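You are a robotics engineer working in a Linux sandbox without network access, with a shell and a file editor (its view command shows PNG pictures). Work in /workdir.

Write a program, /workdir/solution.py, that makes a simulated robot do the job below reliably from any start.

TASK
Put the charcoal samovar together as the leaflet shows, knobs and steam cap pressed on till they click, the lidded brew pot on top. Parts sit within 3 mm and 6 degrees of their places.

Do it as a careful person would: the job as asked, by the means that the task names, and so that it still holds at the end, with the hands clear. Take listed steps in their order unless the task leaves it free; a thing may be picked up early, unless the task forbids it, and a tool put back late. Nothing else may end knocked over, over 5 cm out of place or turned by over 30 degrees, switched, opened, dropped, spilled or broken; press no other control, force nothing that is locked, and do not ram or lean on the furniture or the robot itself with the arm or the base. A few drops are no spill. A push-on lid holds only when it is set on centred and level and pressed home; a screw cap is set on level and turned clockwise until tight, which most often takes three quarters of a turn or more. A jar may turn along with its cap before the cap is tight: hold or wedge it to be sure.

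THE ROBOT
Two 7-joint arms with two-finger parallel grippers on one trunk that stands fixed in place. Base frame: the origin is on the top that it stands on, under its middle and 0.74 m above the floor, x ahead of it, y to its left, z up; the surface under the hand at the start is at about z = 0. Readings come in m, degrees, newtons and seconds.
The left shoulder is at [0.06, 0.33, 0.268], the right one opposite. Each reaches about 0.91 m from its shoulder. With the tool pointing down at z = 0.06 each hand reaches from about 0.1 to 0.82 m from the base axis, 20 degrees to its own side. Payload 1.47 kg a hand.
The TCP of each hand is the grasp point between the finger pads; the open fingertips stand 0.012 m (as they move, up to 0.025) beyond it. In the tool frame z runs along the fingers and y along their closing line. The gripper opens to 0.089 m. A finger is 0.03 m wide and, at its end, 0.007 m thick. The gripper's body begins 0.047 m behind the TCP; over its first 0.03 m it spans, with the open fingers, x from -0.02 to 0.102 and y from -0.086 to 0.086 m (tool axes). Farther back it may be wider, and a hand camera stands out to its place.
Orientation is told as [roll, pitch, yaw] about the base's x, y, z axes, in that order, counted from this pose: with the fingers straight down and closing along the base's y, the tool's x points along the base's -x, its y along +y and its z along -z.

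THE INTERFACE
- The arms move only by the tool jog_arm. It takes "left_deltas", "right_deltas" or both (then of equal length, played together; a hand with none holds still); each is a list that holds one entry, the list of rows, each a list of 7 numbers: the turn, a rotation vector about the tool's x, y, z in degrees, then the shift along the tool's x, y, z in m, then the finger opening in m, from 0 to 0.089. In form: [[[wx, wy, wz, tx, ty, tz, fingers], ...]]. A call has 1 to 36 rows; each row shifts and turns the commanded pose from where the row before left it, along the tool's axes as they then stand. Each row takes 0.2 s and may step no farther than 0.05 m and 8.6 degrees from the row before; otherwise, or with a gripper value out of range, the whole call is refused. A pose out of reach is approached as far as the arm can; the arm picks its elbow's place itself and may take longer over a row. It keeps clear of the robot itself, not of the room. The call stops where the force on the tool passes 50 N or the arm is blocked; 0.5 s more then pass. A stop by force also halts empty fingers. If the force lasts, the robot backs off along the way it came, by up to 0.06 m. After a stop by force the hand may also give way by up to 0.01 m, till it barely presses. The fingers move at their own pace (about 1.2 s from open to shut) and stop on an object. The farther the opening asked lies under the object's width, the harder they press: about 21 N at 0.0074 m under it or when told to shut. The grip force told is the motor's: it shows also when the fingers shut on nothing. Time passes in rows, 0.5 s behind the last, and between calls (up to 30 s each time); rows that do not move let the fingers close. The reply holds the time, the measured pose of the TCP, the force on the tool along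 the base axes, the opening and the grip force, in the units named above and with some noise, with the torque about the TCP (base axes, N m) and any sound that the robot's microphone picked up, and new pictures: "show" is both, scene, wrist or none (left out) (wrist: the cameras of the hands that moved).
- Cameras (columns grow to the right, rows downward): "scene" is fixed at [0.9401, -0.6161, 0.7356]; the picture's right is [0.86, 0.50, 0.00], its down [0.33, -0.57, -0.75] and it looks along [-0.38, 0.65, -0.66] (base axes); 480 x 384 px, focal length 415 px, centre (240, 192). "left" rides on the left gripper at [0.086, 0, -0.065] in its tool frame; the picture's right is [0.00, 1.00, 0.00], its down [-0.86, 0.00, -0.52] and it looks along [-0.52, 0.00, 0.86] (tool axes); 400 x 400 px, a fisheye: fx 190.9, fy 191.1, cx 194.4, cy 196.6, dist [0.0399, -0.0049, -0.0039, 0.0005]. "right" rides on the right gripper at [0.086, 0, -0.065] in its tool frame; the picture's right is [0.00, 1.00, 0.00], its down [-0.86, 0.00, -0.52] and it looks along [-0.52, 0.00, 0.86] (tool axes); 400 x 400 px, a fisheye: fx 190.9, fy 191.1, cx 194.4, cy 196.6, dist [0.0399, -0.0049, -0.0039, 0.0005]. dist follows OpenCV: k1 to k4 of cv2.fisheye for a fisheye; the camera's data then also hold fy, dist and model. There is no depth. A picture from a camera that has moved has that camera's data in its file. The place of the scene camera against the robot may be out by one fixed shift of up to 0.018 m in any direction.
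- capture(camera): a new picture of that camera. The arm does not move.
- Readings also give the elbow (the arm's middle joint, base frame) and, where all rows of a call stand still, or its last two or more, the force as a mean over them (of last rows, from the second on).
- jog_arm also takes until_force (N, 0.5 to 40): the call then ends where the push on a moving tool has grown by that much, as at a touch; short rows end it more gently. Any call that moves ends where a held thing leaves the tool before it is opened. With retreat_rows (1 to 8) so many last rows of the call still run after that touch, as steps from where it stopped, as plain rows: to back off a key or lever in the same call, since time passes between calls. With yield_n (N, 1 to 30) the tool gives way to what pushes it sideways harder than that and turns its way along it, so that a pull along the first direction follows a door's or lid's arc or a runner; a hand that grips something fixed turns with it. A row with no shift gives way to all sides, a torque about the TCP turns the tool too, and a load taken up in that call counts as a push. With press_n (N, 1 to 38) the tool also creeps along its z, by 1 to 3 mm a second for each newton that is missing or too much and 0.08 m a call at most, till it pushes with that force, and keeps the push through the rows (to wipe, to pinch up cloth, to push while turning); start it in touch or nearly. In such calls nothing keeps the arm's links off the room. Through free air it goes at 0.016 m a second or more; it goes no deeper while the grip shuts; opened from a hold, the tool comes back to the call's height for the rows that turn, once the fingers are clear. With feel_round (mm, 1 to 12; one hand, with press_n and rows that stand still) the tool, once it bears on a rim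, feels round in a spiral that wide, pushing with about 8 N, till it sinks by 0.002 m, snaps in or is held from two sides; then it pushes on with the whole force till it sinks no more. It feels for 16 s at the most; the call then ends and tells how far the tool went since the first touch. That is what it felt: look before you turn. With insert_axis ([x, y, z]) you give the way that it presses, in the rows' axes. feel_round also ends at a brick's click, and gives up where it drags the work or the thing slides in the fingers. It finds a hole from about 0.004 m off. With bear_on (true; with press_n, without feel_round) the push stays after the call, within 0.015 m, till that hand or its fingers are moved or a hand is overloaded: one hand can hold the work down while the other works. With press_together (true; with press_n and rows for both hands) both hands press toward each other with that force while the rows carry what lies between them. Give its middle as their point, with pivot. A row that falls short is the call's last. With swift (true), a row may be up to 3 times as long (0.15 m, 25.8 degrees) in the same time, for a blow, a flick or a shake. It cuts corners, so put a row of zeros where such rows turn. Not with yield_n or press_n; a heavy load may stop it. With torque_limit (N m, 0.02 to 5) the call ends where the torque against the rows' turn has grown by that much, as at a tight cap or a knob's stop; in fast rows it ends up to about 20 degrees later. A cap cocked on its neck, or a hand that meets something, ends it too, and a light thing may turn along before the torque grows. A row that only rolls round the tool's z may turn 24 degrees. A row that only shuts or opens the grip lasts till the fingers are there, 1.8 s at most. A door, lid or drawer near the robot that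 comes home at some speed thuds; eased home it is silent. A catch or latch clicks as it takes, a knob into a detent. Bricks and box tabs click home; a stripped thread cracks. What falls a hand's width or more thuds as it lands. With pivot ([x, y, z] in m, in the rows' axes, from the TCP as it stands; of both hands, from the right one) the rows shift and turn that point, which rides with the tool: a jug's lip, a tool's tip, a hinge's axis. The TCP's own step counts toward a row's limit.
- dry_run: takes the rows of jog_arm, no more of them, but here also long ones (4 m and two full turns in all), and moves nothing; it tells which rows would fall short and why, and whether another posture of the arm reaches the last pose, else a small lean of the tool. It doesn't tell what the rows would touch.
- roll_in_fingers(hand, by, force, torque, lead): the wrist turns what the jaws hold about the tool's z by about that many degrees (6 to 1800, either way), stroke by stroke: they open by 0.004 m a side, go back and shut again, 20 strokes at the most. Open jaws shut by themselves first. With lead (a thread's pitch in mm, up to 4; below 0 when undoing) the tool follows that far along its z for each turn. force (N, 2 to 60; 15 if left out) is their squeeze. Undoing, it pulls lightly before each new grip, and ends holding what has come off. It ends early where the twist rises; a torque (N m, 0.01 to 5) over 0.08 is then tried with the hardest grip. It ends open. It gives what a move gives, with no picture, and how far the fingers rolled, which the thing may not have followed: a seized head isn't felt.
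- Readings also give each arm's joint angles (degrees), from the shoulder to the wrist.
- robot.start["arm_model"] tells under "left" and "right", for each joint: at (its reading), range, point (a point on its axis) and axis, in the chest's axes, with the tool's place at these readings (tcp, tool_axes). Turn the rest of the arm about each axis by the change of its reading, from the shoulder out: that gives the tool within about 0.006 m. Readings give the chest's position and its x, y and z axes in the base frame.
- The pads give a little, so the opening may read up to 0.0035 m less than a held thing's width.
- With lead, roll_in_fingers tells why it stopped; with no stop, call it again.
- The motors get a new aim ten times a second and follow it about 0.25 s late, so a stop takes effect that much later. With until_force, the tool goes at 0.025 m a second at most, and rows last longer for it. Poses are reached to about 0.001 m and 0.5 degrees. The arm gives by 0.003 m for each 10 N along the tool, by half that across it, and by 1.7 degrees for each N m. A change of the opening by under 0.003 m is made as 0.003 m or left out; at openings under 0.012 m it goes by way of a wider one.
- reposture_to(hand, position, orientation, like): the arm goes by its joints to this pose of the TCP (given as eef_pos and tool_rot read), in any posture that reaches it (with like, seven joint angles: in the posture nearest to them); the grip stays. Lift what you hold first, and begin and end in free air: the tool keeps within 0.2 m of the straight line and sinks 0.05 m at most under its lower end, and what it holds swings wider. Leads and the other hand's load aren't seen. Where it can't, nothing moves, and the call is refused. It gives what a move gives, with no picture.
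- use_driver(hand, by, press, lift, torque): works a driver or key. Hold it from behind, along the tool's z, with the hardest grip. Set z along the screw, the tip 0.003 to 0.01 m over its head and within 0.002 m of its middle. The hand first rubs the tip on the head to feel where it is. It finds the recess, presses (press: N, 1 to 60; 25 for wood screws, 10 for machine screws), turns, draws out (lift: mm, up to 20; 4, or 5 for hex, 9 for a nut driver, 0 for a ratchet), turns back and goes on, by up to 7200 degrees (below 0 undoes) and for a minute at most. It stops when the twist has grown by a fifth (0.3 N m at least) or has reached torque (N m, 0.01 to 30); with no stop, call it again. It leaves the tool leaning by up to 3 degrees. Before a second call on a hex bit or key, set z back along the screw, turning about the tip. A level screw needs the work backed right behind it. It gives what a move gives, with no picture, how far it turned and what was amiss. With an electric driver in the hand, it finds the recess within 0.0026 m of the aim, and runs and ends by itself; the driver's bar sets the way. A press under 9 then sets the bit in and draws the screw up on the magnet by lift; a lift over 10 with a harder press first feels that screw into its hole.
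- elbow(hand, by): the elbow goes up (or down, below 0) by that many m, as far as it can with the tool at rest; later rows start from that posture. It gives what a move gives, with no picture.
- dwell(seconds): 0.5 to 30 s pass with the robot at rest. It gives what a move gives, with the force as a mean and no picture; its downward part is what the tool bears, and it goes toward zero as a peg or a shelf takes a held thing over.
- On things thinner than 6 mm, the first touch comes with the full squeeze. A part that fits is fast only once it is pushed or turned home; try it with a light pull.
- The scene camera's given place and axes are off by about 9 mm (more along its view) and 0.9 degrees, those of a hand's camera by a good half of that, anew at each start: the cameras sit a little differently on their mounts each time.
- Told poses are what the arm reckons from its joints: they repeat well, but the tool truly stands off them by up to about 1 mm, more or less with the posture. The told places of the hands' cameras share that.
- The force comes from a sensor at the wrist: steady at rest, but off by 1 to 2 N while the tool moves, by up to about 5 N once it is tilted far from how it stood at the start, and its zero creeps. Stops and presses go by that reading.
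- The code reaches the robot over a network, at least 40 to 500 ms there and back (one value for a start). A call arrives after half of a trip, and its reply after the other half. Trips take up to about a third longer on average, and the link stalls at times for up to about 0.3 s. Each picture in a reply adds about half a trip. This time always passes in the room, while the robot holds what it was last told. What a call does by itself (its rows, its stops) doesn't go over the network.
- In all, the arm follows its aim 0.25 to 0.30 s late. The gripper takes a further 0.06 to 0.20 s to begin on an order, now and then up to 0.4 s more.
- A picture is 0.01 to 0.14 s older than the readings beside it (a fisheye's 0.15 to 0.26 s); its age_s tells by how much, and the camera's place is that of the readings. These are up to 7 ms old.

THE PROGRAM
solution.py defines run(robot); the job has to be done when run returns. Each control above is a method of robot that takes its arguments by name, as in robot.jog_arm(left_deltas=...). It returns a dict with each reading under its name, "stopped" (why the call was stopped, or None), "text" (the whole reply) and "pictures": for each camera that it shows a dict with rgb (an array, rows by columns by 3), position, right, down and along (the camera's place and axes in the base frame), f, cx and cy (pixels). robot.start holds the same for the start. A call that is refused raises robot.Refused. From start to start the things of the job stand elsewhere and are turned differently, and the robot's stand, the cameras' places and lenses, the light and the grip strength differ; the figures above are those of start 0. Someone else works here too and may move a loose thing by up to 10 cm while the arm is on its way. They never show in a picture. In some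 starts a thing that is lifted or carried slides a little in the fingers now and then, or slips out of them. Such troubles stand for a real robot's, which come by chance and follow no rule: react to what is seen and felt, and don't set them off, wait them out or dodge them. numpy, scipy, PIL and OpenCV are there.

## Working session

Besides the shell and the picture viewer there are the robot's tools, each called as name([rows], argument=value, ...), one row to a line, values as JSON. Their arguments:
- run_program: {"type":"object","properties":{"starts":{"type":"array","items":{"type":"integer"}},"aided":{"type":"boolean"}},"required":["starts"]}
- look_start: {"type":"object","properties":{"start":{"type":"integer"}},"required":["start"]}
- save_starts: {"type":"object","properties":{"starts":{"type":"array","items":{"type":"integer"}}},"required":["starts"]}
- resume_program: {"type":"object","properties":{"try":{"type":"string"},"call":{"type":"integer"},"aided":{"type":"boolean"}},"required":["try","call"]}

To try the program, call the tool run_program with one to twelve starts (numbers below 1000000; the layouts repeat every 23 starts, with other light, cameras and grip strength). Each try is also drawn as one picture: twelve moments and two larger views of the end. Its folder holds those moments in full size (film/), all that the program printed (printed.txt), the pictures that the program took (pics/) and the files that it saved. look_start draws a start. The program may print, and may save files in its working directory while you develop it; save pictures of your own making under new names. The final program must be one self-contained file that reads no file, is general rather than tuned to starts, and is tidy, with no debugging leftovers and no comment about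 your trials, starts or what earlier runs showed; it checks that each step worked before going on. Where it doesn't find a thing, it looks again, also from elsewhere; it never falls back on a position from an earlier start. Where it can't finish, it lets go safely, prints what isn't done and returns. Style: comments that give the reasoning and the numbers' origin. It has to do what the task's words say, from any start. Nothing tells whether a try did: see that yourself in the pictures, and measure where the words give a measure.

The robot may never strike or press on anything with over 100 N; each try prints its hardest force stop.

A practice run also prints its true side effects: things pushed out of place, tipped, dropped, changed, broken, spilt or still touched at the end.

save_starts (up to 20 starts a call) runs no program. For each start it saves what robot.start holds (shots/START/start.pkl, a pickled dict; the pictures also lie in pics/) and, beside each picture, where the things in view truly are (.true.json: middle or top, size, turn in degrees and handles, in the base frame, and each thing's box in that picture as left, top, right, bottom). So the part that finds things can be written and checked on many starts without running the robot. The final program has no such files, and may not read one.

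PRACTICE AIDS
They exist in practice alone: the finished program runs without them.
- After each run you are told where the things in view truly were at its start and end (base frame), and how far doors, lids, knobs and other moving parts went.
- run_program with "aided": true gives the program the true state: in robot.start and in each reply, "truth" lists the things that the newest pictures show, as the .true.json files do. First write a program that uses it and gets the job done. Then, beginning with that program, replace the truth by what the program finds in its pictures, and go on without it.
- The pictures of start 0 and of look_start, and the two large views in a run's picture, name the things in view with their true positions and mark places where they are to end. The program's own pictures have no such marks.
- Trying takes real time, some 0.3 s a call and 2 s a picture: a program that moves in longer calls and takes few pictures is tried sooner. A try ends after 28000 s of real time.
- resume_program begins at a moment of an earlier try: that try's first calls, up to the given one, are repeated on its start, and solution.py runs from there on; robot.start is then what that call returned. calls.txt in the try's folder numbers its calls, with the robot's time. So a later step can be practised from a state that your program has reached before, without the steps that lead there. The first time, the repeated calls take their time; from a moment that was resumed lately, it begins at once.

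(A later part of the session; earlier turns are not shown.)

```bash
cd /workdir; sed -n 150,400p runs/041_start1160/say.txt | grep -v "touch 3 short" | cut -c1-200; for r in 1159 1163 1164; do echo == $r; grep -n "load share" runs/041_start$r/say.txt | cut -c1-170; done
```

```text
[ 485   892s] plan lid knob seat right cost 2.0 lean 20 20 w 19.6 open 40 32 gcost 0.11
[ 494   917s]   rest share 0.79 moved [-0.1  0.1  0. ] [-0.  0.  0.] d[ 0.9 -0.7 -0.5] tilt 0.2/0
[ 495   918s]   taken w 19.6 grip 25.6 hover d[ 0.6 -0.8 -0.5]
[ 499   928s]   load share 0.78 moved [0. 0. 0.] [0. 0. 0.] d[-0.2 -0.1 -0.6]
[ 499   928s]   track True [[0.66, 850.64], [0.71, 54.6]] d[ 0.3 -1.2  0. ] yaw0.5
[ 501   932s]   load share 0.62 moved [0. 0. 0.] [0. 0. 0.] d[-0.7 -0.2 -0.2]
[ 501   932s]   track True [[0.62, 987.34], [0.71, 55.28]] d[ 0.1 -1.2  0. ] yaw0.5
[ 519   960s] HEARD snap
[ 520   961s]      press [548.9 -86.6 203.2] [-0.6 -0.6  1.2] stopped in row 11 (right hand): the force on the tool changed by as much as was asked; the commanded pose now lies on the row's line, as f
[ 520   961s]      press [547.9 -87.1 202.9] [ 0.  -0.5  6.4] 
[ 520   961s]      press [548.7 -86.7 202.7] [-1.8 -1.  11.2] 
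[ 520   961s]      press [548.6 -86.4 202.5] [-1.3 -1.6 16.3] 
[ 520   961s]      press [548.5 -86.7 202.3] [ 0.  -0.4 19. ] 
[ 520   961s]      press [549.  -86.6 201.8] [ 0.4 -0.3 23.3] 
[ 520   961s]      press [548.1 -86.8 201.1] [-2.9 -2.2 28.5] 
[ 520   961s]      press [548.7 -87.6 202.5] [-0.4 -0.5  0.7] 
[ 521   963s] DONE lid knob cpu 147
[ 521   963s] -- step 7 lid knob
[ 533   986s] examine lid knob [ 386.4 -433.    20.5] merit 0.77 d[ 0.4 -0.  -0.5]
[ 533   986s] plan lid knob seat right cost 1.5 lean 20 20 w 19.6 open 31 32 gcost 0.24
[ 541  1008s]   rest share 0.81 moved [ 0.5  0.3 -0.1] [-0.2  0.1  0.1] d[-0.1  0.2 -0.5] tilt 0.2/0
[ 542  1009s]   taken w 19.3 grip 25.9 hover d[-0.7 -0.1 -0.5]
[ 546  1016s]   load share 0.66 moved [-0.9 -0.  -0.4] [ 0. -0. -0.] d[ 1.  -0.2  1. ]
[ 546  1016s]   track True [[0.62, 869.07], [0.68, 51.44]] d[ 1.2 -1.   0. ] yaw-0.1
[ 549  1020s]   load share 0.67 moved [0. 0. 0.] [0. 0. 0.] d[ 1.  -0.1  1.1]
[ 549  1020s]   track True [[0.61, 981.12], [0.62, 52.84]] d[ 1.3 -0.9  0. ] yaw-0.3
[ 565  1049s] HEARD snap
[ 566  1051s]      press [467.6 -64.4 203. ] [-0.7 -0.6  1.2] stopped in row 11 (right hand): the force on the tool changed by as much as was asked; the commanded pose now lies on the row's line, as f
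[ 566  1051s]      press [467.5 -64.6 202.8] [0.  0.4 6.7] 
[ 566  1051s]      press [467.7 -64.2 202.6] [-1.4 -1.1 13.1] 
[ 566  1051s]      press [467.5 -64.4 202.3] [-1.2 -0.9 18.9] 
[ 566  1051s]      press [467.1 -64.2 202. ] [-1.7 -0.2 22.7] 
[ 566  1051s]      press [467.3 -64.8 201.4] [-3.2 -1.  28.8] 
[ 566  1051s]      press [467.5 -64.7 202.7] [-0.2 -0.2  0.6] 
[ 567  1052s] DONE lid knob cpu 160
[ 567  1052s] -- step 8 crown
[ 576  1069s] examine crown [531.2 297.1  23.3] merit 0.63 d[-1.8 -0.9  0.3] tilt 19.2/19
[ 576  1069s] plan crown seat left cost 0.1 lean 19 0 w 58.0 open 78 70 gcost 0.00
[ 586  1085s]   rest share 0.46 moved [ 0.4 -0.5  0. ] [ 0.2  0.1 -0. ] d[-0.8 -0.3  0. ] tilt 19.1/18
[ 587  1087s]   taken w 57.7 grip 25.4 hover d[-0.8 -1.   0.3] tilt 19.2/18
[ 591  1096s]   load share 0.70 moved [-0.3 -0.6  0.4] [ 0.5 -0.7 -0. ] d[-1.8 -0.4 -0.2] tilt 0.9/1
[ 591  1096s]   track True [[0.73, 1107.51], [0.69, 122.1]] d[-1.4  0.3  0. ] yaw0.2
[ 594  1100s]   load share 0.69 moved [0. 0. 0.] [0. 0. 0.] d[-1.3 -0.2 -0.1] tilt 0.2/0
[ 594  1100s]   track True [[0.69, 1066.38], [0.66, 126.45]] d[-1.3  0.1  0. ] yaw0.2
[ 605  1118s]   track True [[0.64, 2383.33], [0.61, 279.5]] d[-0.9 -0.5  0. ] yaw0.2
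[ 605  1118s]   sits True [ 1.   0.5 -0.5] deg 0.2 d[-0.8 -0.6 -0.5] tilt 0.2/0
[ 605  1118s] DONE crown cpu 168
[ 605  1118s] -- step 9 brew pot
[ 617  1151s] examine brew pot [669.1  75.8  36. ] merit 0.62 d[-1.9  0.8 -0. ] yaw0.3
[ 617  1151s] plan brew pot seat left cost 0.0 lean 0 0 w 58.0 open 78 70 gcost 0.00
[ 627  1173s]   rest share 0.65 moved [0.5 0.1 0.4] [-0.  -0.2  0.5] d[-0.8  0.4 -0.4] tilt 0.2/0 yaw0.0
[ 628  1175s]   taken w 56.0 grip 25.5 hover d[-1.2  0.8 -0. ] yaw0.5
[ 632  1182s]   load share 0.69 moved [0. 0. 0.] [0. 0. 0.] d[-0.5 -0.8  0.1] yaw-0.6
[ 632  1182s]   track True [[0.63, 1262.73], [0.56, 98.88]] d[-1.  -0.2  0. ] yaw0.1
[ 634  1186s]   load share 0.46 moved [ 2.9 -0.1  2.5] [ 0.1 -1.3 -1.1] d[-2.2 -1.7  3.8] tilt 1.3/1 yaw0.5
[ 634  1186s]   track True [[0.62, 1142.34], [0.66, 93.58]] d[-1.2 -0.3  0. ] yaw0.1
[ 639  1195s]     touch 8 short by [-0.1 -0.3 12.2] F [-0.4  0.4  0.8]
[ 640  1196s]     touch 8 short by [ 0.1 -0.1 12.3] F [-0.6  0.6  0.9]
[ 646  1204s]     touch 8 short by [-0.6 -0.8 12.6] F [-1.8 -0.5  0.1]
[ 647  1206s]     touch 8 short by [-0.9 -0.4 12.5] F [-1.8 -1.2  0.4]
[ 652  1213s]     touch 8 short by [-0.3 -1.  12.3] F [-2.  -1.3  1.2]
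[ 653  1215s]     touch 8 short by [-0.6 -0.4 12.4] F [-1.3 -0.4  0.8]
[ 658  1222s]     touch 8 short by [ 0.1  0.2 12.3] F [-0.6  0.9  0.8]
[ 659  1224s]     touch 8 short by [-0.1  0.  12.3] F [-0.7  0.5  0.7]
[ 665  1232s]     touch 8 short by [ 0.1  0.5 12.5] F [-0.5  0.9  0.6]
[ 666  1233s]     touch 8 short by [ 0.3 -0.2 12.1] F [-0.6  0.5  0.6]
[ 672  1241s]     touch 8 short by [ 0.2 -0.1 12.3] F [-0.6  0.5  1.1]
[ 673  1243s]     touch 8 short by [ 0.3 -0.2 12.2] F [-0.8  0.3  0.9]
[ 679  1251s]     touch 8 short by [-0.9  0.  12.2] F [-0.6  0.7  0.9]
[ 680  1252s]     touch 8 short by [-0.6  0.2 12.2] F [-1.   0.9  0.8]
[ 695  1270s]     touch 8 short by [ 0.9  0.3 12.3] F [-0.5  0.3  1.1]
[ 696  1271s]     touch 8 short by [ 1.3  0.2 12.3] F [-0.8  0.5  1.1]
[ 700  1277s]     touch 8 short by [ 0.7  0.6 12.2] F [-0.7  0.7  0.5]
[ 701  1279s]     touch 8 short by [ 0.2  0.5 11.9] F [-0.8  1.2  0.6]
[ 710  1289s] Trying again: the brew pot does not go in.
[ 714  1303s]   load share 0.38 moved [ 0.8 -0.4  2.9] [ 0.1 -1.6 -1.5] d[2.5 2.4 7.5] tilt 1.4/1 yaw1.8
[ 717  1310s]     touch 7 short by [ 0.7 -0.3 15.7] F [-0.7  1.   0.9]
[ 719  1313s]   put aside [498.3  90.2  43.7] tilt 0
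[ 719  1313s] -- step 9 brew pot
[ 732  1347s] examine brew pot [492.8  89.1  36. ] merit 0.75 d[-2.2  0.1 -0. ] yaw0.4
[ 741  1370s]   track True [[0.64, 1485.13], [0.61, 208.63]] d[ 0.5 -0.4  0. ] yaw0.2
[ 741  1370s]   sits True [-0.4  0.4  0.4] deg 0.2 d[ 0.6  0.1 -0. ] yaw0.0 tilt -0.1
[ 749  1388s]   track True [[0.59, 1051.51], [0.63, 218.76]] d[ 0.9 -0.9  0. ] yaw-0.0
[ 749  1388s]   sits True [ 0.1 -0.1  1. ] deg 0.5 d[ 0.4 -0.8  0.6] yaw0.1 tilt -0.5
[ 757  1410s]   track True [[0.61, 921.65], [0.59, 201.92]] d[ 0.6 -1.1  0. ] yaw0.1
[ 757  1410s]   sits True [-0.4  1.2 -0.5] deg 1.7 d[ 0.2 -0.4 -0.3] tilt 1.7/0 yaw-0.2
[ 762  1418s]   track True [[0.69, 2201.33], [0.65, 241.59]] d[ 0.8 -0.7  0. ] yaw0.0
[ 762  1418s]   sits True [1.6 0.4 0. ] deg 0.3 d[ 0.5 -0.1  0. ] tilt 0.3/0
[ 762  1418s] CHECKED
[ 762  1418s] plan brew pot seat left cost 0.0 lean 0 0 w 58.0 open 78 70 gcost 0.00
[ 770  1437s]   rest share 0.68 moved [ 0.2 -0.5  0.2] [-0.1 -0.4 -0.3] d[-1.8  1.3 -0.2] tilt 0.3/0 yaw0.8
[ 771  1439s]   taken w 58.0 grip 25.9 hover d[-2.   0.6 -0. ] yaw0.5
[ 775  1447s]   load share 0.69 moved [1.2 0.2 1.2] [ 0.1 -0.3  2.2] d[-0.6 -0.6 -0.2] tilt 0.4/0 yaw-0.0
[ 775  1447s]   track True [[0.61, 1139.72], [0.65, 91.78]] d[-1.1 -0.3  0. ] yaw0.1
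[ 778  1452s]   load share 0.73 moved [-0.1  0.3 -0.2] [0.1 0.  0. ] d[-0.6 -0.2  0.4] tilt 0.3/0 yaw0.3
[ 778  1452s]   track True [[0.61, 1101.53], [0.68, 97.63]] d[-1.2 -0.   0. ] yaw0.1
[ 787  1466s]   track True [[0.63, 2239.53], [0.56, 234.45]] d[-0.6 -0.5  0. ] yaw-0.0
[ 787  1466s]   sits True [-0.6 -0.3 -0.1] deg 0.7 d[-0.3 -1.  -0.1] tilt 0.5/0 yaw-0.4
[ 787  1466s] DONE brew pot cpu 194
[ 787  1466s] -- step 10 pot lid
[ 798  1498s] examine pot lid [617.1 195.6  23. ] merit 0.72 d[-1.9 -0.4 -0. ]
[ 798  1498s] plan pot lid seat left cost 0.0 lean 0 0 w 13.6 open 34 26 gcost 0.00
[ 806  1510s]   rest share 0.73 moved [-0.  -0.3  0. ] [ 0.2  0.  -0. ] d[-0.7 -0.  -0. ] tilt 0.6/0
[ 807  1512s]   taken w 13.7 grip 26.1 hover d[-0.5 -0.8 -0. ]
[ 811  1520s]   load share 0.59 moved [ 0.5 -0.2  0.4] [ 0.  -0.3  0. ] d[-1.4 -0.3 -0.2] tilt 0.3/1
[ 811  1520s]   track True [[0.64, 1314.67], [0.61, 88.35]] d[-1.2  0.8  0. ] yaw0.2
[ 813  1523s]   load share 0.66 moved [-0.4 -0.1 -0.4] [-0.  -0.1 -0. ] d[-1.   0.4  0.2] tilt 0.0/1
[ 813  1523s]   track True [[0.65, 1315.96], [0.64, 93.15]] d[-1.3  0.5  0. ] yaw0.2
[ 824  1541s]   track True [[0.68, 2802.09], [0.64, 183.71]] d[-0.8 -0.2  0. ] yaw0.2
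[ 824  1541s]   sits True [-0.4  0.5  0.2] deg 0.6 d[-0.6  0.   0.2] tilt 0.6/0
[ 824  1541s] DONE pot lid cpu 201
[ 832  1567s]   track True [[0.57, 1682.03], [0.49, 278.2]] d[-1.5 -0.   0. ] yaw0.2
[ 832  1567s]   sits True [-0.4 -0.1 -0.3] deg 0.5 d[-1.6  0.1 -0.7] yaw0.2 tilt 0.5
[ 840  1596s]   track True [[0.57, 1384.12], [0.57, 242.19]] d[-1.  -0.3  0. ] yaw0.4
[ 840  1596s]   sits True [0.2 0.4 0.8] deg 1.0 d[-1.7 -0.3  0.4] yaw1.4 tilt -0.3
[ 849  1626s]   track True [[0.6, 927.06], [0.59, 199.28]] d[ 0.6 -1.2  0. ] yaw0.1
[ 849  1626s]   sits True [-0.5  1.1 -0.8] deg 0.6 d[ 0.  -0.6 -0.6] tilt 0.6/0 yaw0.1
[ 854  1634s]   track True [[0.56, 2725.12], [0.54, 179.02]] d[1.  0.3 0. ] yaw-0.4
[ 854  1634s]   sits True [-0.5 -0.5  0.9] deg 0.7 d[ 1.1 -0.6  0.9] tilt 0.7/0
[ 854  1634s] CHECKED
[ 855  1638s] END {'jog_arm': array([ 539. , 1102.9, 1161. ]), 'reposture_to': array([151. , 354.4, 477.5]), 'capture': array([165. ,  88.5,   0. ])} pictures 165 cpu 211
== 1159
24:[  71   149s]   load share 0.63 moved [0. 0. 0.] [0. 0. 0.] d[-0.  -0.1  0. ] yaw0.7 tilt -0.1
26:[  73   153s]   load share 0.56 moved [0. 0. 0.] [0. 0. 0.] d[-0.   0.6 -0.1] yaw0.7 tilt -0.1
37:[ 111   230s]   load share 0.74 moved [-0.4  0.1  1.3] [-0.  -0.1  0. ] d[-0.6 -0.2 -1.1] yaw-0.1 tilt 0.1
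39:[ 113   234s]   load share 0.71 moved [0. 0. 0.] [0. 0. 0.] d[-0.6 -0.1 -1.2] yaw-0.1 tilt 0.1
50:[ 150   309s]   load share 0.55 moved [-1.9 -0.1 -0.5] [ 0.1 -1.6 -0. ] d[ 0.2 -0.3 -0.1] tilt 1.7/1 yaw-0.3
52:[ 153   316s]   load share 0.47 moved [0.1 0.  1.2] [ 0.  -0.9 -0. ] d[ 0.1 -0.5  0.5] tilt 1.1/2 yaw-0.3
77:[ 234   451s]   load share 0.78 moved [-1.4  0.   0.6] [0.2 0.1 0. ] d[ 0.5 -0.7 -0.7] tilt 0.4/0
79:[ 237   458s]   load share 0.52 moved [0. 0. 0.] [0. 0. 0.] d[ 0.7 -0.9 -1. ] tilt 0.4/0
90:[ 271   523s]   load share 0.57 moved [ 1.   0.7 -0.4] [-0.4 -0.  -0.2] d[-0.2  1.1  0.1] tilt 0.3/0 yaw0.3
92:[ 273   526s]   load share 0.57 moved [0.3 0.2 0.2] [0.1 0.  0.1] d[-1.   0.9  0.1] tilt 0.3/0 yaw0.2
103:[ 318   617s]   load share 0.52 moved [-0.5  0.  -0.5] [-0.   0.1  0. ] d[-1.4 -0.2  0.4] tilt 0.1/0
105:[ 321   622s]   load share 0.46 moved [0. 0. 0.] [0. 0. 0.] d[-0.7 -0.2  0.6] tilt 0.2/0
127:[ 381   748s]   load share 0.57 moved [0. 0. 0.] [0. 0. 0.] d[ 0.9 -0.4 -0.1] tilt 120.1/118
135:[ 414   845s]   load share 0.60 moved [ 0.2 -0.3 -0.6] [-0.   0.1 -0. ] d[-0.  -1.3 -1.1] tilt 0.2/2
144:[ 445   899s]   load share 0.76 moved [-1.   0.4  0.2] [-0.2 -0.1 -0. ] d[ 0.3 -0.7 -0.5] tilt 0.3/0
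146:[ 448   904s]   load share 0.73 moved [0. 0. 0.] [0. 0. 0.] d[ 0.7 -1.2 -0.2] tilt 0.2/1
162:[ 490   980s]   load share 0.43 moved [0. 0. 0.] [0. 0. 0.] d[ 0.1 -0.1  0.1]
164:[ 493   984s]   load share 0.40 moved [0. 0. 0.] [0. 0. 0.] d[0.3 0.  0.3]
194:[ 576  1139s]   load share 0.59 moved [ 0.4 -0.6 -0.1] [0.3 0.2 0. ] d[-0.5  0.  -0. ] tilt 0.2/0
196:[ 578  1142s]   load share 0.49 moved [0. 0. 0.] [0. 0. 0.] d[0.1 0.2 0.7] tilt 0.2/0
207:[ 614  1222s]   load share 0.69 moved [-0.2 -0.3 -0.6] [-0.1  0.2  0.1] d[-0.4 -0.4  0.8] tilt 0.3/0 yaw-0.1
209:[ 616  1226s]   load share 0.69 moved [ 0.6  0.3 -0. ] [ 0.2 -0.1  0. ] d[-0.5  0.3  1.2] tilt 0.2/0 yaw-0.1
220:[ 653  1304s]   load share 0.27 moved [0. 0. 0.] [0. 0. 0.] d[ 0.9 -0.2  0.1] tilt 0.1/1
222:[ 655  1308s]   load share 0.56 moved [ 5.5 -0.   7.2] [-0.  -0.5  0. ] d[-3.6 -0.2 -8.3] tilt 0.8/2
== 1163
24:[  72   195s]   load share 0.90 moved [-1.3  0.   0.7] [-0.   0.4 -0. ] d[-1.  -0.9 -1.3] yaw0.5 tilt 0.1
32:[ 103   288s]   load share 0.58 moved [-0.5  0.2  0.7] [-0.   2.6  0. ] d[0.9 1.  0.9] yaw0.2 tilt 2.3
40:[ 133   368s]   load share 0.82 moved [-0.7 -0.1  1. ] [ 0.  -0.6  0. ] d[ 0.1 -0.5 -0.9] yaw-0.1 tilt 0.6
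42:[ 135   372s]   load share 0.36 moved [0. 0. 0.] [0. 0. 0.] d[-0.1 -0.8 -0.6] yaw0.4 tilt 0.2
61:[ 205   553s]   load share 0.67 moved [-0.7  0.3  0.2] [-0.1 -0.3 -0. ] d[ 0.4 -0.7 -0.6] yaw0.2 tilt 0.6
63:[ 207   557s]   load share 0.69 moved [0. 0. 0.] [0. 0. 0.] d[ 0.4 -0.8 -1. ] yaw-0.4 tilt 0.0
74:[ 244   647s]   load share 0.49 moved [-0.6  0.3 -0.6] [-0.  -0.6 -0. ] d[-0.   0.4 -0.2] tilt 0.7/1 yaw-0.2
76:[ 246   654s]   load share 0.46 moved [0. 0. 0.] [0. 0. 0.] d[-0.5  0.5  0.1] tilt 0.1/1 yaw-0.5
87:[ 281   725s]   load share 0.67 moved [0. 0. 0.] [0. 0. 0.] d[-0.2 -0.  -0.1] tilt 0.2/0
89:[ 283   732s]   load share 0.52 moved [0. 0. 0.] [0. 0. 0.] d[-0.1 -0.8  0. ] tilt 0.2/0
100:[ 318   811s]   load share 0.57 moved [0. 0. 0.] [0. 0. 0.] d[0.1 0.2 0.7] yaw-0.2
102:[ 320   816s]   load share 0.52 moved [0. 0. 0.] [0. 0. 0.] d[ 1.   0.  -0.4] yaw0.3
131:[ 439  1184s]   load share 0.91 moved [0.5 0.2 2.1] [-0.   0.9 -0. ] d[-0.3 -0.2 -1.8] tilt 24.9/21
139:[ 472  1266s]   load share 0.66 moved [0.7 0.1 0.3] [-0.   0.3 -0. ] d[ 0.1 -0.8  0. ] tilt 0.3/0
141:[ 475  1273s]   load share 0.60 moved [0.4 0.1 0.3] [-0.   0.1 -0. ] d[ 0.5  0.2 -0.8] tilt 0.5/0
158:[ 520  1390s]   load share 0.41 moved [0. 0. 0.] [0. 0. 0.] d[-0.  -0.2  0.1] tilt 0.3/0
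160:[ 522  1395s]   load share 0.50 moved [0. 0. 0.] [0. 0. 0.] d[ 0.8 -0.6 -0.5] tilt 0.4/0
180:[ 569  1499s]   load share 0.63 moved [0. 0. 0.] [0. 0. 0.] d[ 1.2  0.2 -0.4] tilt 0.2/0
182:[ 571  1504s]   load share 0.68 moved [0. 0. 0.] [0. 0. 0.] d[ 0.  -0.4 -0.2] tilt 0.3/0
198:[ 611  1597s]   load share 0.56 moved [-2.2  0.2  1.1] [ 0.1 -1.3 -0. ] d[-0.5 -1.  -0.1] tilt 1.3/1
200:[ 613  1602s]   load share 0.40 moved [0. 0. 0.] [0. 0. 0.] d[-0.2 -0.5  1. ] tilt 0.3/1
211:[ 648  1691s]   load share 0.73 moved [-0.1 -0.5 -0. ] [-0.   0.4 -0.4] d[ 0.7 -0.7  0.8] tilt 0.4/0 yaw-0.1
213:[ 650  1695s]   load share 0.67 moved [0. 0. 0.] [0. 0. 0.] d[ 1.5 -0.6  0. ] tilt 0.4/0 yaw0.4
224:[ 687  1780s]   load share 0.49 moved [1.9 0.1 4.9] [-0.1  0.5 -0. ] d[ 1.7 -1.   1.2] tilt 0.9/0
226:[ 690  1785s]   load share 0.50 moved [0. 0. 0.] [0. 0. 0.] d[ 1.1 -0.8  1.4] tilt 0.2/1
== 1164
24:[  70   151s]   load share 0.58 moved [0. 0. 0.] [0. 0. 0.] d[ 0.3  0.1 -0.1] yaw-0.5 tilt -0.1
26:[  72   154s]   load share 0.56 moved [0. 0. 0.] [0. 0. 0.] d[ 0.4  0.9 -0.1] yaw-0.1 tilt 0.3
37:[ 112   230s]   load share 0.64 moved [-0.4  0.3  0.6] [-0.1  0.5  0. ] d[ 0.1  0.4 -1.1] yaw0.0 tilt 0.4
39:[ 114   234s]   load share 0.69 moved [0. 0. 0.] [0. 0. 0.] d[-0.2  0.2 -0.6] yaw0.5 tilt -0.1
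50:[ 153   309s]   load share 0.60 moved [0. 0. 0.] [0. 0. 0.] d[1.  0.3 0. ] tilt 0.1/1 yaw-1.2
52:[ 155   316s]   load share 0.55 moved [0. 0. 0.] [0. 0. 0.] d[ 0.7  0.6 -0.1] tilt 0.0/1 yaw-1.2
63:[ 194   387s]   load share 0.73 moved [0. 0. 0.] [0. 0. 0.] d[0.1 0.4 0.2] tilt 0.3/0
65:[ 197   395s]   load share 0.40 moved [0. 0. 0.] [0. 0. 0.] d[ 0.5  0.7 -0.1] tilt 0.2/0
76:[ 235   477s]   load share 0.59 moved [-0.4  1.1  0.5] [-0.7  0.1  0.3] d[-1.  -0.5  0.4] tilt 1.1/1 yaw-1.0
78:[ 238   482s]   load share 0.71 moved [-0.5  0.1 -0.1] [ 0.5 -0.1 -1. ] d[-0.6  0.1  0.1] tilt 0.5/1 yaw0.6
89:[ 287   576s]   load share 0.44 moved [0. 0. 0.] [0. 0. 0.] d[ 0.4  1.1 -0.7]
91:[ 289   580s]   load share 0.64 moved [-1.   0.1  0. ] [-0.  -0.2 -0. ] d[-0.6  0.8  0. ] tilt 0.1/0
109:[ 333   663s]   load share 0.79 moved [ 0.6 -0.   0.3] [ 0.   0.1 -0. ] d[ 0.5  0.2 -0.6] tilt 0.1/0
111:[ 335   667s]   load share 0.67 moved [0. 0. 0.] [0. 0. 0.] d[-0.5  1.  -0.9]
129:[ 381   748s]   load share 0.77 moved [0. 0. 0.] [0. 0. 0.] d[0.4 0.1 0.3]
131:[ 383   752s]   load share 0.78 moved [0. 0. 0.] [0. 0. 0.] d[0.6 0.4 0.3]
149:[ 423   824s]   load share 0.65 moved [ 1.  -0.3  0.3] [ 0.2 -0.6  0. ] d[-0.7  0.2 -0.1] tilt 0.7/0
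151:[ 426   829s]   load share 0.61 moved [ 0.1 -0.2 -1. ] [-0. -0. -0.] d[-0.1  0.3  0.2] tilt 0.3/1
162:[ 461   903s]   load share 0.72 moved [ 0.3 -0.3 -0.2] [-0.3  0.3 -0.4] d[ 0.1 -0.4  0.3] tilt 0.3/1 yaw-0.0
164:[ 463   907s]   load share 0.69 moved [0. 0. 0.] [0. 0. 0.] d[-0.2 -1.   0.1] tilt 0.5/0 yaw-0.0
175:[ 501   985s]   load share 0.64 moved [ 1.1  0.3 -0.4] [-0.2 -1.2  0. ] d[-1.2  0.   0.1] tilt 1.4/2
177:[ 504   990s]   load share 0.68 moved [-0.1  0.3 -0.2] [-0.1 -1.   0. ] d[-1.  -0.2  0.2] tilt 1.1/3
```

```bash
cd /workdir; cat src/70_job.py
```

```text
# ---------------------------------------------------------------- the job

# The leaflet's steps in their order. Each part has its place on a base (mm, in the base's frame), is free of the
# others when entry mm above it, and finds its way in from about play mm off.
Step = namedtuple('Step', 'kind base place entry play')
STEPS = [Step(kind, base, Pose(np.array(at) * MM, turn(X * 90 * (kind is GRIP))), entry * MM, play * MM)
         for kind, base, at, entry, play in [
             (GRIP, SAMOVAR, (88, 0, 125.6), 13, 2),
             (GRIP, SAMOVAR, (-88, 0, 125.6), 13, 2),
             (KEY, SAMOVAR, (0, -88, 72.5), 18, 2.5),
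             (FLUE, SAMOVAR, (0, 0, 66.4), 15, 3),
             (LID, SAMOVAR, (0, 0, 143), 43, 3),
             (CAP, LID, (0, 40, 13.5), 8, 1.5),
             (KNOB, LID, (40, 0, 14), 7.5, 1.5),
             (KNOB, LID, (-40, 0, 14), 7.5, 1.5),
             (CROWN, LID, (0, 0, 32), 11, 2.5),
             (POT, CROWN, (0, 0, 24), 10, 2.5),
             (POT_LID, POT, (0, 0, 45), 7, 2)]]
PRESSED = CAP, KNOB
SEARCH_ORDER = LID, FLUE, POT, CROWN, POT_LID, KEY, GRIP, KNOB, CAP  # large and plain ones first

SEEN = 0.35  # a thing that is there has about 0.6 of its edges borne out, one that is not about 0.2
TOUCH = 3    # N, just over the noise of the force reading while the tool moves
BUMP = 7     # N, on ways that should be free
REGRASP = 1  # the cost of having to put a part down and take it anew


class Job:
    """Finds the things, and takes the steps one by one, each till it is seen or felt to have worked."""

    def __init__(self, robot):
        self.link, self.scene = Link(robot), Scene()
        self.arms = [Arm(self.link, name) for name in ('left', 'right')]
        self.done, self.shaken = {}, False  # the part of each step that is done; if there was trouble since their check
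        self.surveys = self.detours = self.doubts = self.presses = 0

    @property
    def open_steps(self):
        return [step for step in STEPS if step not in self.done]

    def seat_of(self, step):
        base = next(thing for thing in [self.scene.samovar] + self.scene.placed if thing.kind is step.base)
        return base.pose @ step.place

    # ------------------------------------------------------------ getting about

    def go(self, arm, goal, opening):
        (*out, up), (over, *down), joints = plan_route(self.scene, arm, goal, opening)
        for pose in out:
            arm.creep(pose, 0.01, BUMP)
        if arm.off(up) > 1.5:
            arm.move(up, 0.015 if arm.load else 0.03)
        if not arm.load:
            arm.set_opening(opening)
        arm.swing_to(over, joints)
        for pose in down:
            arm.creep(pose, 0.01, BUMP)

    def park(self, arms):
        for arm in arms:
            if not arm.parked:
                self.go(arm, arm.berth, WIDE)

    def travel(self, arm, goal, opening=WIDE):
        """Only one arm is over the table at a time."""
        self.park([other for other in self.arms if other is not arm])
        self.go(arm, goal, opening)

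    # ------------------------------------------------------------ looking

    def look_at(self, target, distance, count, elevations, subject=None, arms=None):
        """Pictures of the target from several sides, by an empty hand: best the one that is out, else the nearer."""
        arms = sorted((arm for arm in arms or self.arms if not arm.load),
                      key=lambda arm: np.linalg.norm(arm.chain.shoulder - target) + 0.1 * arm.parked)
        for arm in arms:
            poses = viewpoints(self.scene, arm, target, distance, count, elevations, subject)
            if len(poses) >= (2 if arm is arms[-1] else count):
                with suppress(NoWay):
                    views = []
                    for pose in poses:
                        self.travel(arm, pose)
                        views.append(arm.look())
                    return views
        raise Trouble('no hand finds room to look from')

    def survey(self, arm):
        """Pictures of that arm's half of the table; each survey is taken from other places."""
        self.surveys += 1
        shift = 0.06 * heading(110 * self.surveys) * (self.surveys > 2)
        return self.look_at(np.array([0.52, arm.chain.side * 0.27, 0]) + shift, 0.325, 6, (63, 75), arms=[arm])

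    def calibrate(self, arm):
        """Finds the samovar and corrects the mount of that hand's camera on it. Gives a survey by that hand."""
        for _ in range(3):
            arm.camera.mount = Pose()
            wide = self.survey(arm)
            body = find_standing(BODY, [Evidence(view, []) for view in wide], (0.3, -0.3), (0.8, 0.3), 0.02, [0])
            self.scene.samovar = self.scene.samovar or Thing(SAMOVAR, body.pose)
            self.scene.move_samovar(Pose(body.pose.p, self.scene.samovar.pose.R))
            near = self.look_at(body.pose.p + 0.11 * Z, 0.2, 5, (50, 75), self.scene.samovar, [arm])
            samovar = find_samovar(SAMOVAR, near, [], body.pose.p, calibrate=True)
            samovar = fit(samovar, near + wide, [], level(0.003, 2), (4, 3, 2, 2, 1.5, 1.5), calibrate=True)
            in_each = all(support(samovar, [view], [])[0] > SEEN for view in near)
            if in_each and self.bears_out(samovar, near, []) > 0.45:
                self.scene.move_samovar(samovar.pose)
                return wide
        raise Trouble('the samovar is not found')

    def take_bearings(self):
        self.find_the_rest([view for arm in self.arms for view in self.calibrate(arm)])

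    def find_the_rest(self, views):
        """The leaflet, the boards, and all parts that are not accounted for."""
        scene = self.scene
        scene.leaflet = find_leaflet(views, scene.things(scene.leaflet), scene.leaflet)
        known = scene.things(scene.fixtures, *scene.boards)
        evidence = [Evidence(view, known) for view in views]
        scene.boards = find_boards(evidence, known)
        scene.fixtures = find_fixtures(scene.boards, views, known + scene.boards)
        missing = Counter(step.kind for step in STEPS) - Counter(part.kind for part in scene.placed + scene.loose)
        for kind in sorted(missing.elements(), key=SEARCH_ORDER.index):
            if part := find_part(kind, evidence, scene):
                scene.loose.append(part)
                for e in evidence:
                    e.explain(part)

    def review(self):
        """Finds the samovar anew, and all that lies on the table."""
        self.scene.loose = [part for part in self.scene.loose if part.aloft]
        views = [view for arm in self.arms for view in self.survey(arm)]
        self.refind_samovar()
        self.find_the_rest(views)

    @staticmethod
    def bears_out(samovar, views, others):
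        """The support for the samovar's place and, by its fittings, for its turn; 1 if too little of it shows.
        The thin fittings blur more than the rest and get about 0.75 of its support."""
        parts = (samovar, others, 1), (Thing(FITTINGS, samovar.pose), others + [samovar], 0.75)
        shares = [(*support(thing, views, hiders), usual) for thing, hiders, usual in parts]
        return min([1] + [share / usual for share, length, usual in shares if length > 150])

    def track_samovar(self, views, others):
        """Follows small shifts of the samovar, which slides at a light push. Tells if it is still there."""
        samovar = fit(self.scene.assembly, views, others, level(0.003, 2), (6, 4, 3, 2, 1.5))
        if self.bears_out(samovar, views, others) < SEEN:
            return False
        self.scene.move_samovar(samovar.pose)
        return True

    def refind_samovar(self):
        scene = self.scene
        for distance in (0.28, 0.34):
            views = self.look_at(scene.samovar.pose.p + Z * scene.top / 2, distance, 3, (58, 70), scene.samovar)
            others = scene.things(scene.samovar, *scene.placed)
            samovar = find_samovar(scene.whole, views, others, scene.samovar.pose.p)
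            if self.bears_out(samovar, views, others) > SEEN:
                return scene.move_samovar(samovar.pose)
        raise Trouble('the samovar is not found again')

    def seek(self, kind, near, views, ruled_out):
        """A part of that kind that is not known yet: in these views, else on a new survey of the nearer half of the
        table, else of both. Till all is seen, a doubtful find does not count."""
        scene = self.scene
        arms = sorted(self.arms, key=lambda arm: np.linalg.norm(arm.chain.shoulder - near))
        for arm, least in zip([None] + arms, (0.8, 0.75, 0.4)):
            views = views + self.survey(arm) if arm else views
            evidence = [Evidence(view, scene.things()) for view in views]
            if views and (part := find_part(kind, evidence, scene, ruled_out, least)):
                scene.loose.append(part)
                return part
        raise Trouble(f'the {kind.name} is not found')

    def locate(self, kind, near):
        """The loose part of that kind which is nearest to a place, as close pictures show it."""
        scene, ruled_out = self.scene, []
        known = [part for part in scene.loose if part.kind is kind]
        part = min(known, key=lambda p: np.linalg.norm(p.middle - near)) if known else self.seek(kind, near, [], [])
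        while True:
            views = self.look_at(part.middle, 0.13 + kind.radius, 3, (58, 45, 72), part)
            found, value = examine(part, views, scene.things(part), scene.ground)
            # On its vent the cap hardly shows, brass on brass; there the pressing finger will tell.
            if value > SEEN or kind is CAP and np.linalg.norm(found.middle - kind.middle - near) < 0.003:
                part.pose = found.pose
                return part
            scene.loose.remove(part)
            ruled_out.append(part.middle)
            if len(ruled_out) > 3:
                raise Surprise(f'the {kind.name} is not where it seemed to be')
            part = self.seek(kind, part.middle, views, ruled_out)

    def check_load(self, arm, view, lifted=True):
        held, share = find_load(arm.held, view, self.scene.things(), lifted)
        if share > 0.7 * SEEN:
            arm.load = Thing(held.kind, view.tool.inv @ held.pose)

    # ------------------------------------------------------------ taking and putting

    def take(self, part, plan):
        arm, grasp, others = plan.arm, plan.grasp, self.scene.things(part)
        tool = part.pose @ grasp.pose
        self.scene.mishaps.append(tool)  # till the part is in the fingers
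        self.travel(arm, tool.shifted(-HOVER * tool.axis), plan.opening)
        view = arm.look()
        seen = fit(part, [view], others, level(0.0015, 2), (3, 2, 1.5))
        share, length = support(seen, [view], others)
        if length > 20 and share < 0.7 * SEEN:
            raise Trouble(f'the {part.kind.name} has moved')
        # One picture tells little of the distance, so only what lies across the line of sight is corrected.
        sight = unit(part.middle - view.pose.p)
        part.pose = seen.pose.shifted(at_height((part.middle - seen.middle) @ sight * sight, 0))
        tool = part.pose @ grasp.pose
        arm.settle(tool.shifted(-HOVER * tool.axis), 1.5)
        try:
            arm.creep(tool, 0.005, 5)
            arm.settle(tool, 0.7)
            arm.set_opening(0)
            if abs(arm.width - grasp.width) > 0.0035:
                raise Trouble(f'the fingers did not close on the {part.kind.name} as they should')
        except Trouble:
            arm.let_go(plan.opening)
            raise
        # The pads have drawn the part to their middle; across them it is where it lay.
        load = grasp.pose.inv.shifted((tool.p - arm.pose.p) @ tool.R * (1, 0, 1))
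        arm.load, arm.load_width, arm.taken_at = Thing(part.kind, load), arm.width, arm.pose
        self.scene.loose.remove(part)
        self.scene.mishaps.pop()
        self.check_load(arm, arm.look(), lifted=False)
        arm.move(arm.pose.shifted(Z * LIFT), 0.008)

    def release(self, arm, opening):
        part = arm.held
        self.scene.loose.append(part)
        arm.let_go(opening)
        return part

    @staticmethod
    def aim(arm, destination, now=None):
        """The tool's pose and the opening for putting the load there, as it now sits in the fingers."""
        placing = destination.best(arm, arm.grasp, now=now)
        if not placing:
            raise Trouble(f'the {arm.load.kind.name} cannot be put down the way it is held')
        return placing.pose @ arm.grasp.pose, placing.opening

    def put_aside(self, arm, destination):
        tool, _ = self.aim(arm, destination)
        self.travel(arm, tool.shifted(Z * (destination.rise + 0.01)))
        self.check_load(arm, arm.look())
        tool, opening = self.aim(arm, destination, arm.pose)
        arm.settle(tool.shifted(Z * destination.rise), 1.5)
        for force in (TOUCH, BUMP):  # a light touch that comes early may be mere noise
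            arm.move(tool.shifted(-Z * 0.008), 0.002, force)
            if arm.pose.p[2] < tool.p[2] + 0.002:
                break
        self.release(arm, opening)

    def shove(self, part):
        arm, tool, stroke = plan_shove(self.scene, self.arms, part)
        self.travel(arm, tool.shifted(-HOVER * tool.axis), 0)
        arm.creep(tool, 0.005, 5)
        arm.settle(tool, 0.7)
        arm.move(tool.shifted(stroke), 0.004, BUMP)
        part.pose = part.pose.shifted(unit(stroke) * max(span(arm.pose.p, tool.p) - 0.012, 0))
        arm.let_go(0)

    def line_up(self, arm, step):
        """Brings the load close over its seat, guided by pictures that show both. Gives the aim. A slide in the
        fingers is measured to about half its length, too roughly for the pins: their parts are then taken anew."""
        scene, tool, as_taken = self.scene, None, arm.load

        def aim(now):
            destination = onto(scene, arm.load, self.seat_of(step))
            return *self.aim(arm, destination, now), destination.rise

        def in_sight():
            view = arm.look()
            self.check_load(arm, view)
            if step.kind in PRESSED and np.linalg.norm(arm.load.middle - as_taken.middle) > 1.5 * step.play:
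                raise Trouble(f'the {step.kind.name} has slid in the fingers')
            return self.track_samovar([view], [arm.held])

        for _ in range(4):
            tool, _, rise = aim(tool)
            self.travel(arm, tool.shifted(Z * rise))
            if not in_sight():
                self.refind_samovar()
                continue
            tool = aim(tool)[0]
            arm.creep(tool.shifted(Z * rise), 0.01, BUMP)
            arm.creep(tool.shifted(Z * (step.entry + 0.006)), 0.004, TOUCH + 1)
            if in_sight():
                return aim(tool)[:2]
        raise Trouble(f'the {step.kind.name} could not be lined up')

    def feel_in(self, arm, tool, step):
        """Lowers the load till it is home, with the tool at that pose. Where it lands on a rim, it hops round
        the aim: feeling sideways would drag the samovar along. 8 N is the most that does not slide a part, and bends
        the arm by up to 5 mm. A part that has clicked is not lifted again, as it would take the lid along."""
        hops = [ring * step.play * heading(yaw + 30 * ring) for ring in (1, 2) for yaw in range(0, 360, 60)]
        for hop in [0 * X] + hops:
            over = tool.shifted(hop + Z * (step.entry + 0.004))
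            if hop.any():
                arm.move(Pose(at_height(arm.pose.p, over.p[2]), over.R), 0.005)
            arm.settle(over, 0.4)
            for force in (TOUCH, 8, 8):
                arm.move(tool.shifted(hop - Z * 0.008), 0.002, force)
                gap = arm.pose.p[2] - tool.p[2]
                if gap < -0.006:
                    raise Trouble(f'the {step.kind.name} met no seat')
                if gap < 0.0025:
                    return
                if gap > step.entry - 0.003 and not self.link.clicked:
                    break
            if self.link.clicked:
                return
        raise Trouble(f'the {step.kind.name} does not go in')

    def sits(self, part, step):
        """The task allows 3 mm and 6 degrees, and the lid only 4.3 degrees, which shift its pins by 3 mm; the rest is
        for the error of the measurement. A part that is still to be pressed home only has to be on its pin."""
        shift, tilt = difference(part, self.seat_of(step))
        if step.kind in PRESSED:
            return shift < (0.005 if tilt < 20 else 0.003)
        return shift < 0.0025 and tilt < (3.3 if step.kind is LID else 4.5)

    def confirm(self, part, step):
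        scene, kind = self.scene, step.kind
        views = self.look_at(part.middle, 0.13 + kind.radius, 2 + (kind is LID), (45, 58, 35), part)
        if not self.track_samovar(views, [part]):
            self.refind_samovar()
        others = scene.things(part)
        found = fit(Thing(kind, self.seat_of(step)), views, others, loose(0.002, 3), (5, 4, 3, 2, 1.5))
        if kind is LID:
            found = fit(with_pins_found(found, views, others), views, others, loose(0.001, 2), (2, 1.5))
        if support(found, views, others)[0] < SEEN or not self.sits(found, step):
            raise Trouble(f'the {kind.name} does not sit right')
        part.pose = found.pose

    def press(self, part, step):
        """A part slides in the fingers long before it clicks, so it is pressed with the shut fingertips. Such a fit
        may take about 35 N; the robot stops by itself at 50."""
        part.pose = self.seat_of(step)
        arm, tool = plan_press(self.scene, self.arms, part)
        self.travel(arm, tool.shifted(Z * 0.015), 0)
        arm.settle(tool.shifted(Z * 0.015), 0.7)
        felt = arm.move(tool.shifted(-Z * 0.005), 0.002, TOUCH) and arm.pose.p[2] > tool.p[2] - 0.003
        if felt and not self.link.clicked:
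            self.presses += 1
            arm.press_down(42)
        arm.move(tool.shifted(Z * 0.02), 0.005)
        if not (felt or self.link.clicked):
            self.scene.loose.remove(part)
            raise Trouble(f'the {part.kind.name} is not felt on its seat')
        if not self.link.clicked:
            raise Trouble(f'the {part.kind.name} did not click')

    # ------------------------------------------------------------ one step

    def best_move(self, part, seat, detours=True):
        """The cost of the best move that takes the part to its seat or to where it is better to take, its plan, and
        that resting place. A detour that does not right the part is judged together with the move after it, and grows
        dearer with each one made, lest the part be carried round for ever."""
        scene, best = self.scene, (np.inf, None, None)
        ready = part.kind in (GRIP, KEY) or not part.tipped
        if plan := ready and plan_move(scene, self.arms, part, onto(scene, part, seat)):
            best = plan.cost, plan, None
        for rest, rights_it in resting_places(scene, self.arms, part, seat.p) if best[0] > 2 * REGRASP else ():
            if plan := (rights_it or detours) and plan_move(scene, self.arms, part, rest, best[0] - REGRASP):
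                cost = plan.cost + REGRASP
                if not rights_it:
                    lying, part.pose = part.pose, plan.placing.pose
                    cost += min(self.best_move(part, seat, False)[0], 20) + self.detours
                    part.pose = lying
                best = min(best, (cost, plan, rest), key=lambda move: move[0])
        return best

    def choose(self, part, step):
        """What to move, how, and where to unless it is the seat: the part, or else a neighbour that is in the way."""
        scene, seat = self.scene, self.seat_of(step)
        _, plan, rest = self.best_move(part, seat)
        if plan:
            return part, plan, rest
        for other in [other for other in scene.loose if other is not part and span(other.middle, part.middle) < 0.13]:
            scene.loose.remove(other)
            in_the_way = self.best_move(part, seat)[1]
            scene.loose.append(other)
            if in_the_way:
                other = self.locate(other.kind, other.middle)
                for rest, _ in resting_places(scene, self.arms, other, seat.p):
                    if plan := plan_move(scene, self.arms, other, rest):
                        return other, plan, rest
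        return part, None, None

    def book(self, part, step):
        """A seated part is level at its seat's height. Sight errs as much as the hand, so the part counts as halfway
        between where it was seen and where it belongs; that also keeps errors from adding up in the stack."""
        seat = self.seat_of(step)
        yaw = (bearing(seat.R.T @ part.pose.R[:, 0]) + 90) % 180 - 90 if step.kind.period else 0
        part.pose = Pose(at_height((part.middle + seat.p) / 2, seat.p[2]), turn(Z * yaw / 2) @ seat.R)
        self.scene.loose.remove(part)
        self.done[step] = part
        self.scene.set_placed(list(self.done.values()))

    def check_over(self):
        """A fall or a bump may unseat what nothing holds down: the grips, the key and the top of the stack.
        Each of these steps is open again till its part is seen to sit."""
        done = [step for step in STEPS if step in self.done]
        for step in done:
            if step.kind in (GRIP, KEY) or step is done[-1] and step.kind not in PRESSED:
                part = self.done.pop(step)
                self.scene.set_placed(list(self.done.values()))
                self.scene.loose.append(part)
                self.confirm(part, step)
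                self.book(part, step)
        self.shaken = False

    def advance(self, step):
        """Moves one part: to its place if that can be done, else so that it can be done next.
        One that seems to sit but has twice been pressed in vain is taken off and set on anew."""
        part = self.locate(step.kind, self.seat_of(step).p)
        if self.shaken and not part.aloft:
            self.check_over()
        if not self.sits(part, step) or self.presses >= 2 and not self.link.clicked:
            part, plan, destination = self.choose(part, step)
            if not plan:
                return self.shove(part)
            self.take(part, plan)
            self.presses = 0
            if destination:
                self.detours += 1
                return self.put_aside(plan.arm, destination)
            tool, opening = self.line_up(plan.arm, step)
            self.feel_in(plan.arm, tool, step)
            part = self.release(plan.arm, opening)
            if step.kind not in PRESSED:
                self.confirm(part, step)
        if step.kind in PRESSED and not self.link.clicked:
            self.press(part, step)
        self.book(part, step)
        self.link.clicked, self.detours, self.doubts, self.presses = False, 0, 0, 0

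    def free_hands(self):
        """A part that was lost is first looked for under the hand: in its seat, on the samovar or on the table.
        One that is still held is put down on a board, or failing that where it was taken."""
        scene = self.scene
        for arm in self.arms:
            if arm.load and not arm.gripping:
                part, seat, arm.load = arm.held, self.seat_of(self.open_steps[0]), None
                over_body = span(part.cloud, scene.samovar.pose.p).min() < 0.052
                fall = max((part.cloud[:, 2] - (scene.top if over_body else scene.ground(part.cloud))).min(), 0)
                part.pose = seat if span(part.middle, seat.p) < 0.015 else part.pose.shifted(-Z * fall)
                scene.loose.append(part)
            if arm.load:
                places = resting_places(scene, [arm], arm.held, scene.samovar.pose.p)
                if destination := next((place for place, _ in places if place.best(arm, arm.grasp)), None):
                    with suppress(NoWay):
                        self.put_aside(arm, destination)
            if arm.load:
                if arm.off(lifted := arm.taken_at.shifted(Z * LIFT)) > 5:
                    self.travel(arm, lifted)
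                arm.move(arm.taken_at, 0.002, TOUCH)
                self.release(arm, min(arm.load_width + 0.01, WIDE))

    def work(self):
        """Goes on with the first open step till none is left and all is seen to sit. After a surprise, and after every
        third other trouble, the whole table is looked over."""
        tries = Counter()
        while tries[step := next(iter(self.open_steps), None)] < 20:
            tries[step] += 1
            try:
                self.free_hands()
                if self.doubts >= 3:
                    self.doubts = 0
                    self.review()
                if not step:
                    return self.check_over()
                self.advance(step)
            except Trouble as trouble:
                print(f'Trying again: {trouble}.')
                self.doubts += 3 if isinstance(trouble, Surprise) else 1
                self.shaken, self.detours = True, 0
        raise Trouble('too many tries')


def run(robot):
    job = Job(robot)
    try:
        job.take_bearings()
        job.work()
    except Trouble as trouble:
        print(f'Giving up: {trouble}. Not in place:', ', '.join(step.kind.name for step in job.open_steps) or 'nothing')
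    try:
        job.free_hands()
        job.park(job.arms)
    except Trouble as trouble:
        print(f'The hands are not clear: {trouble}.')
```

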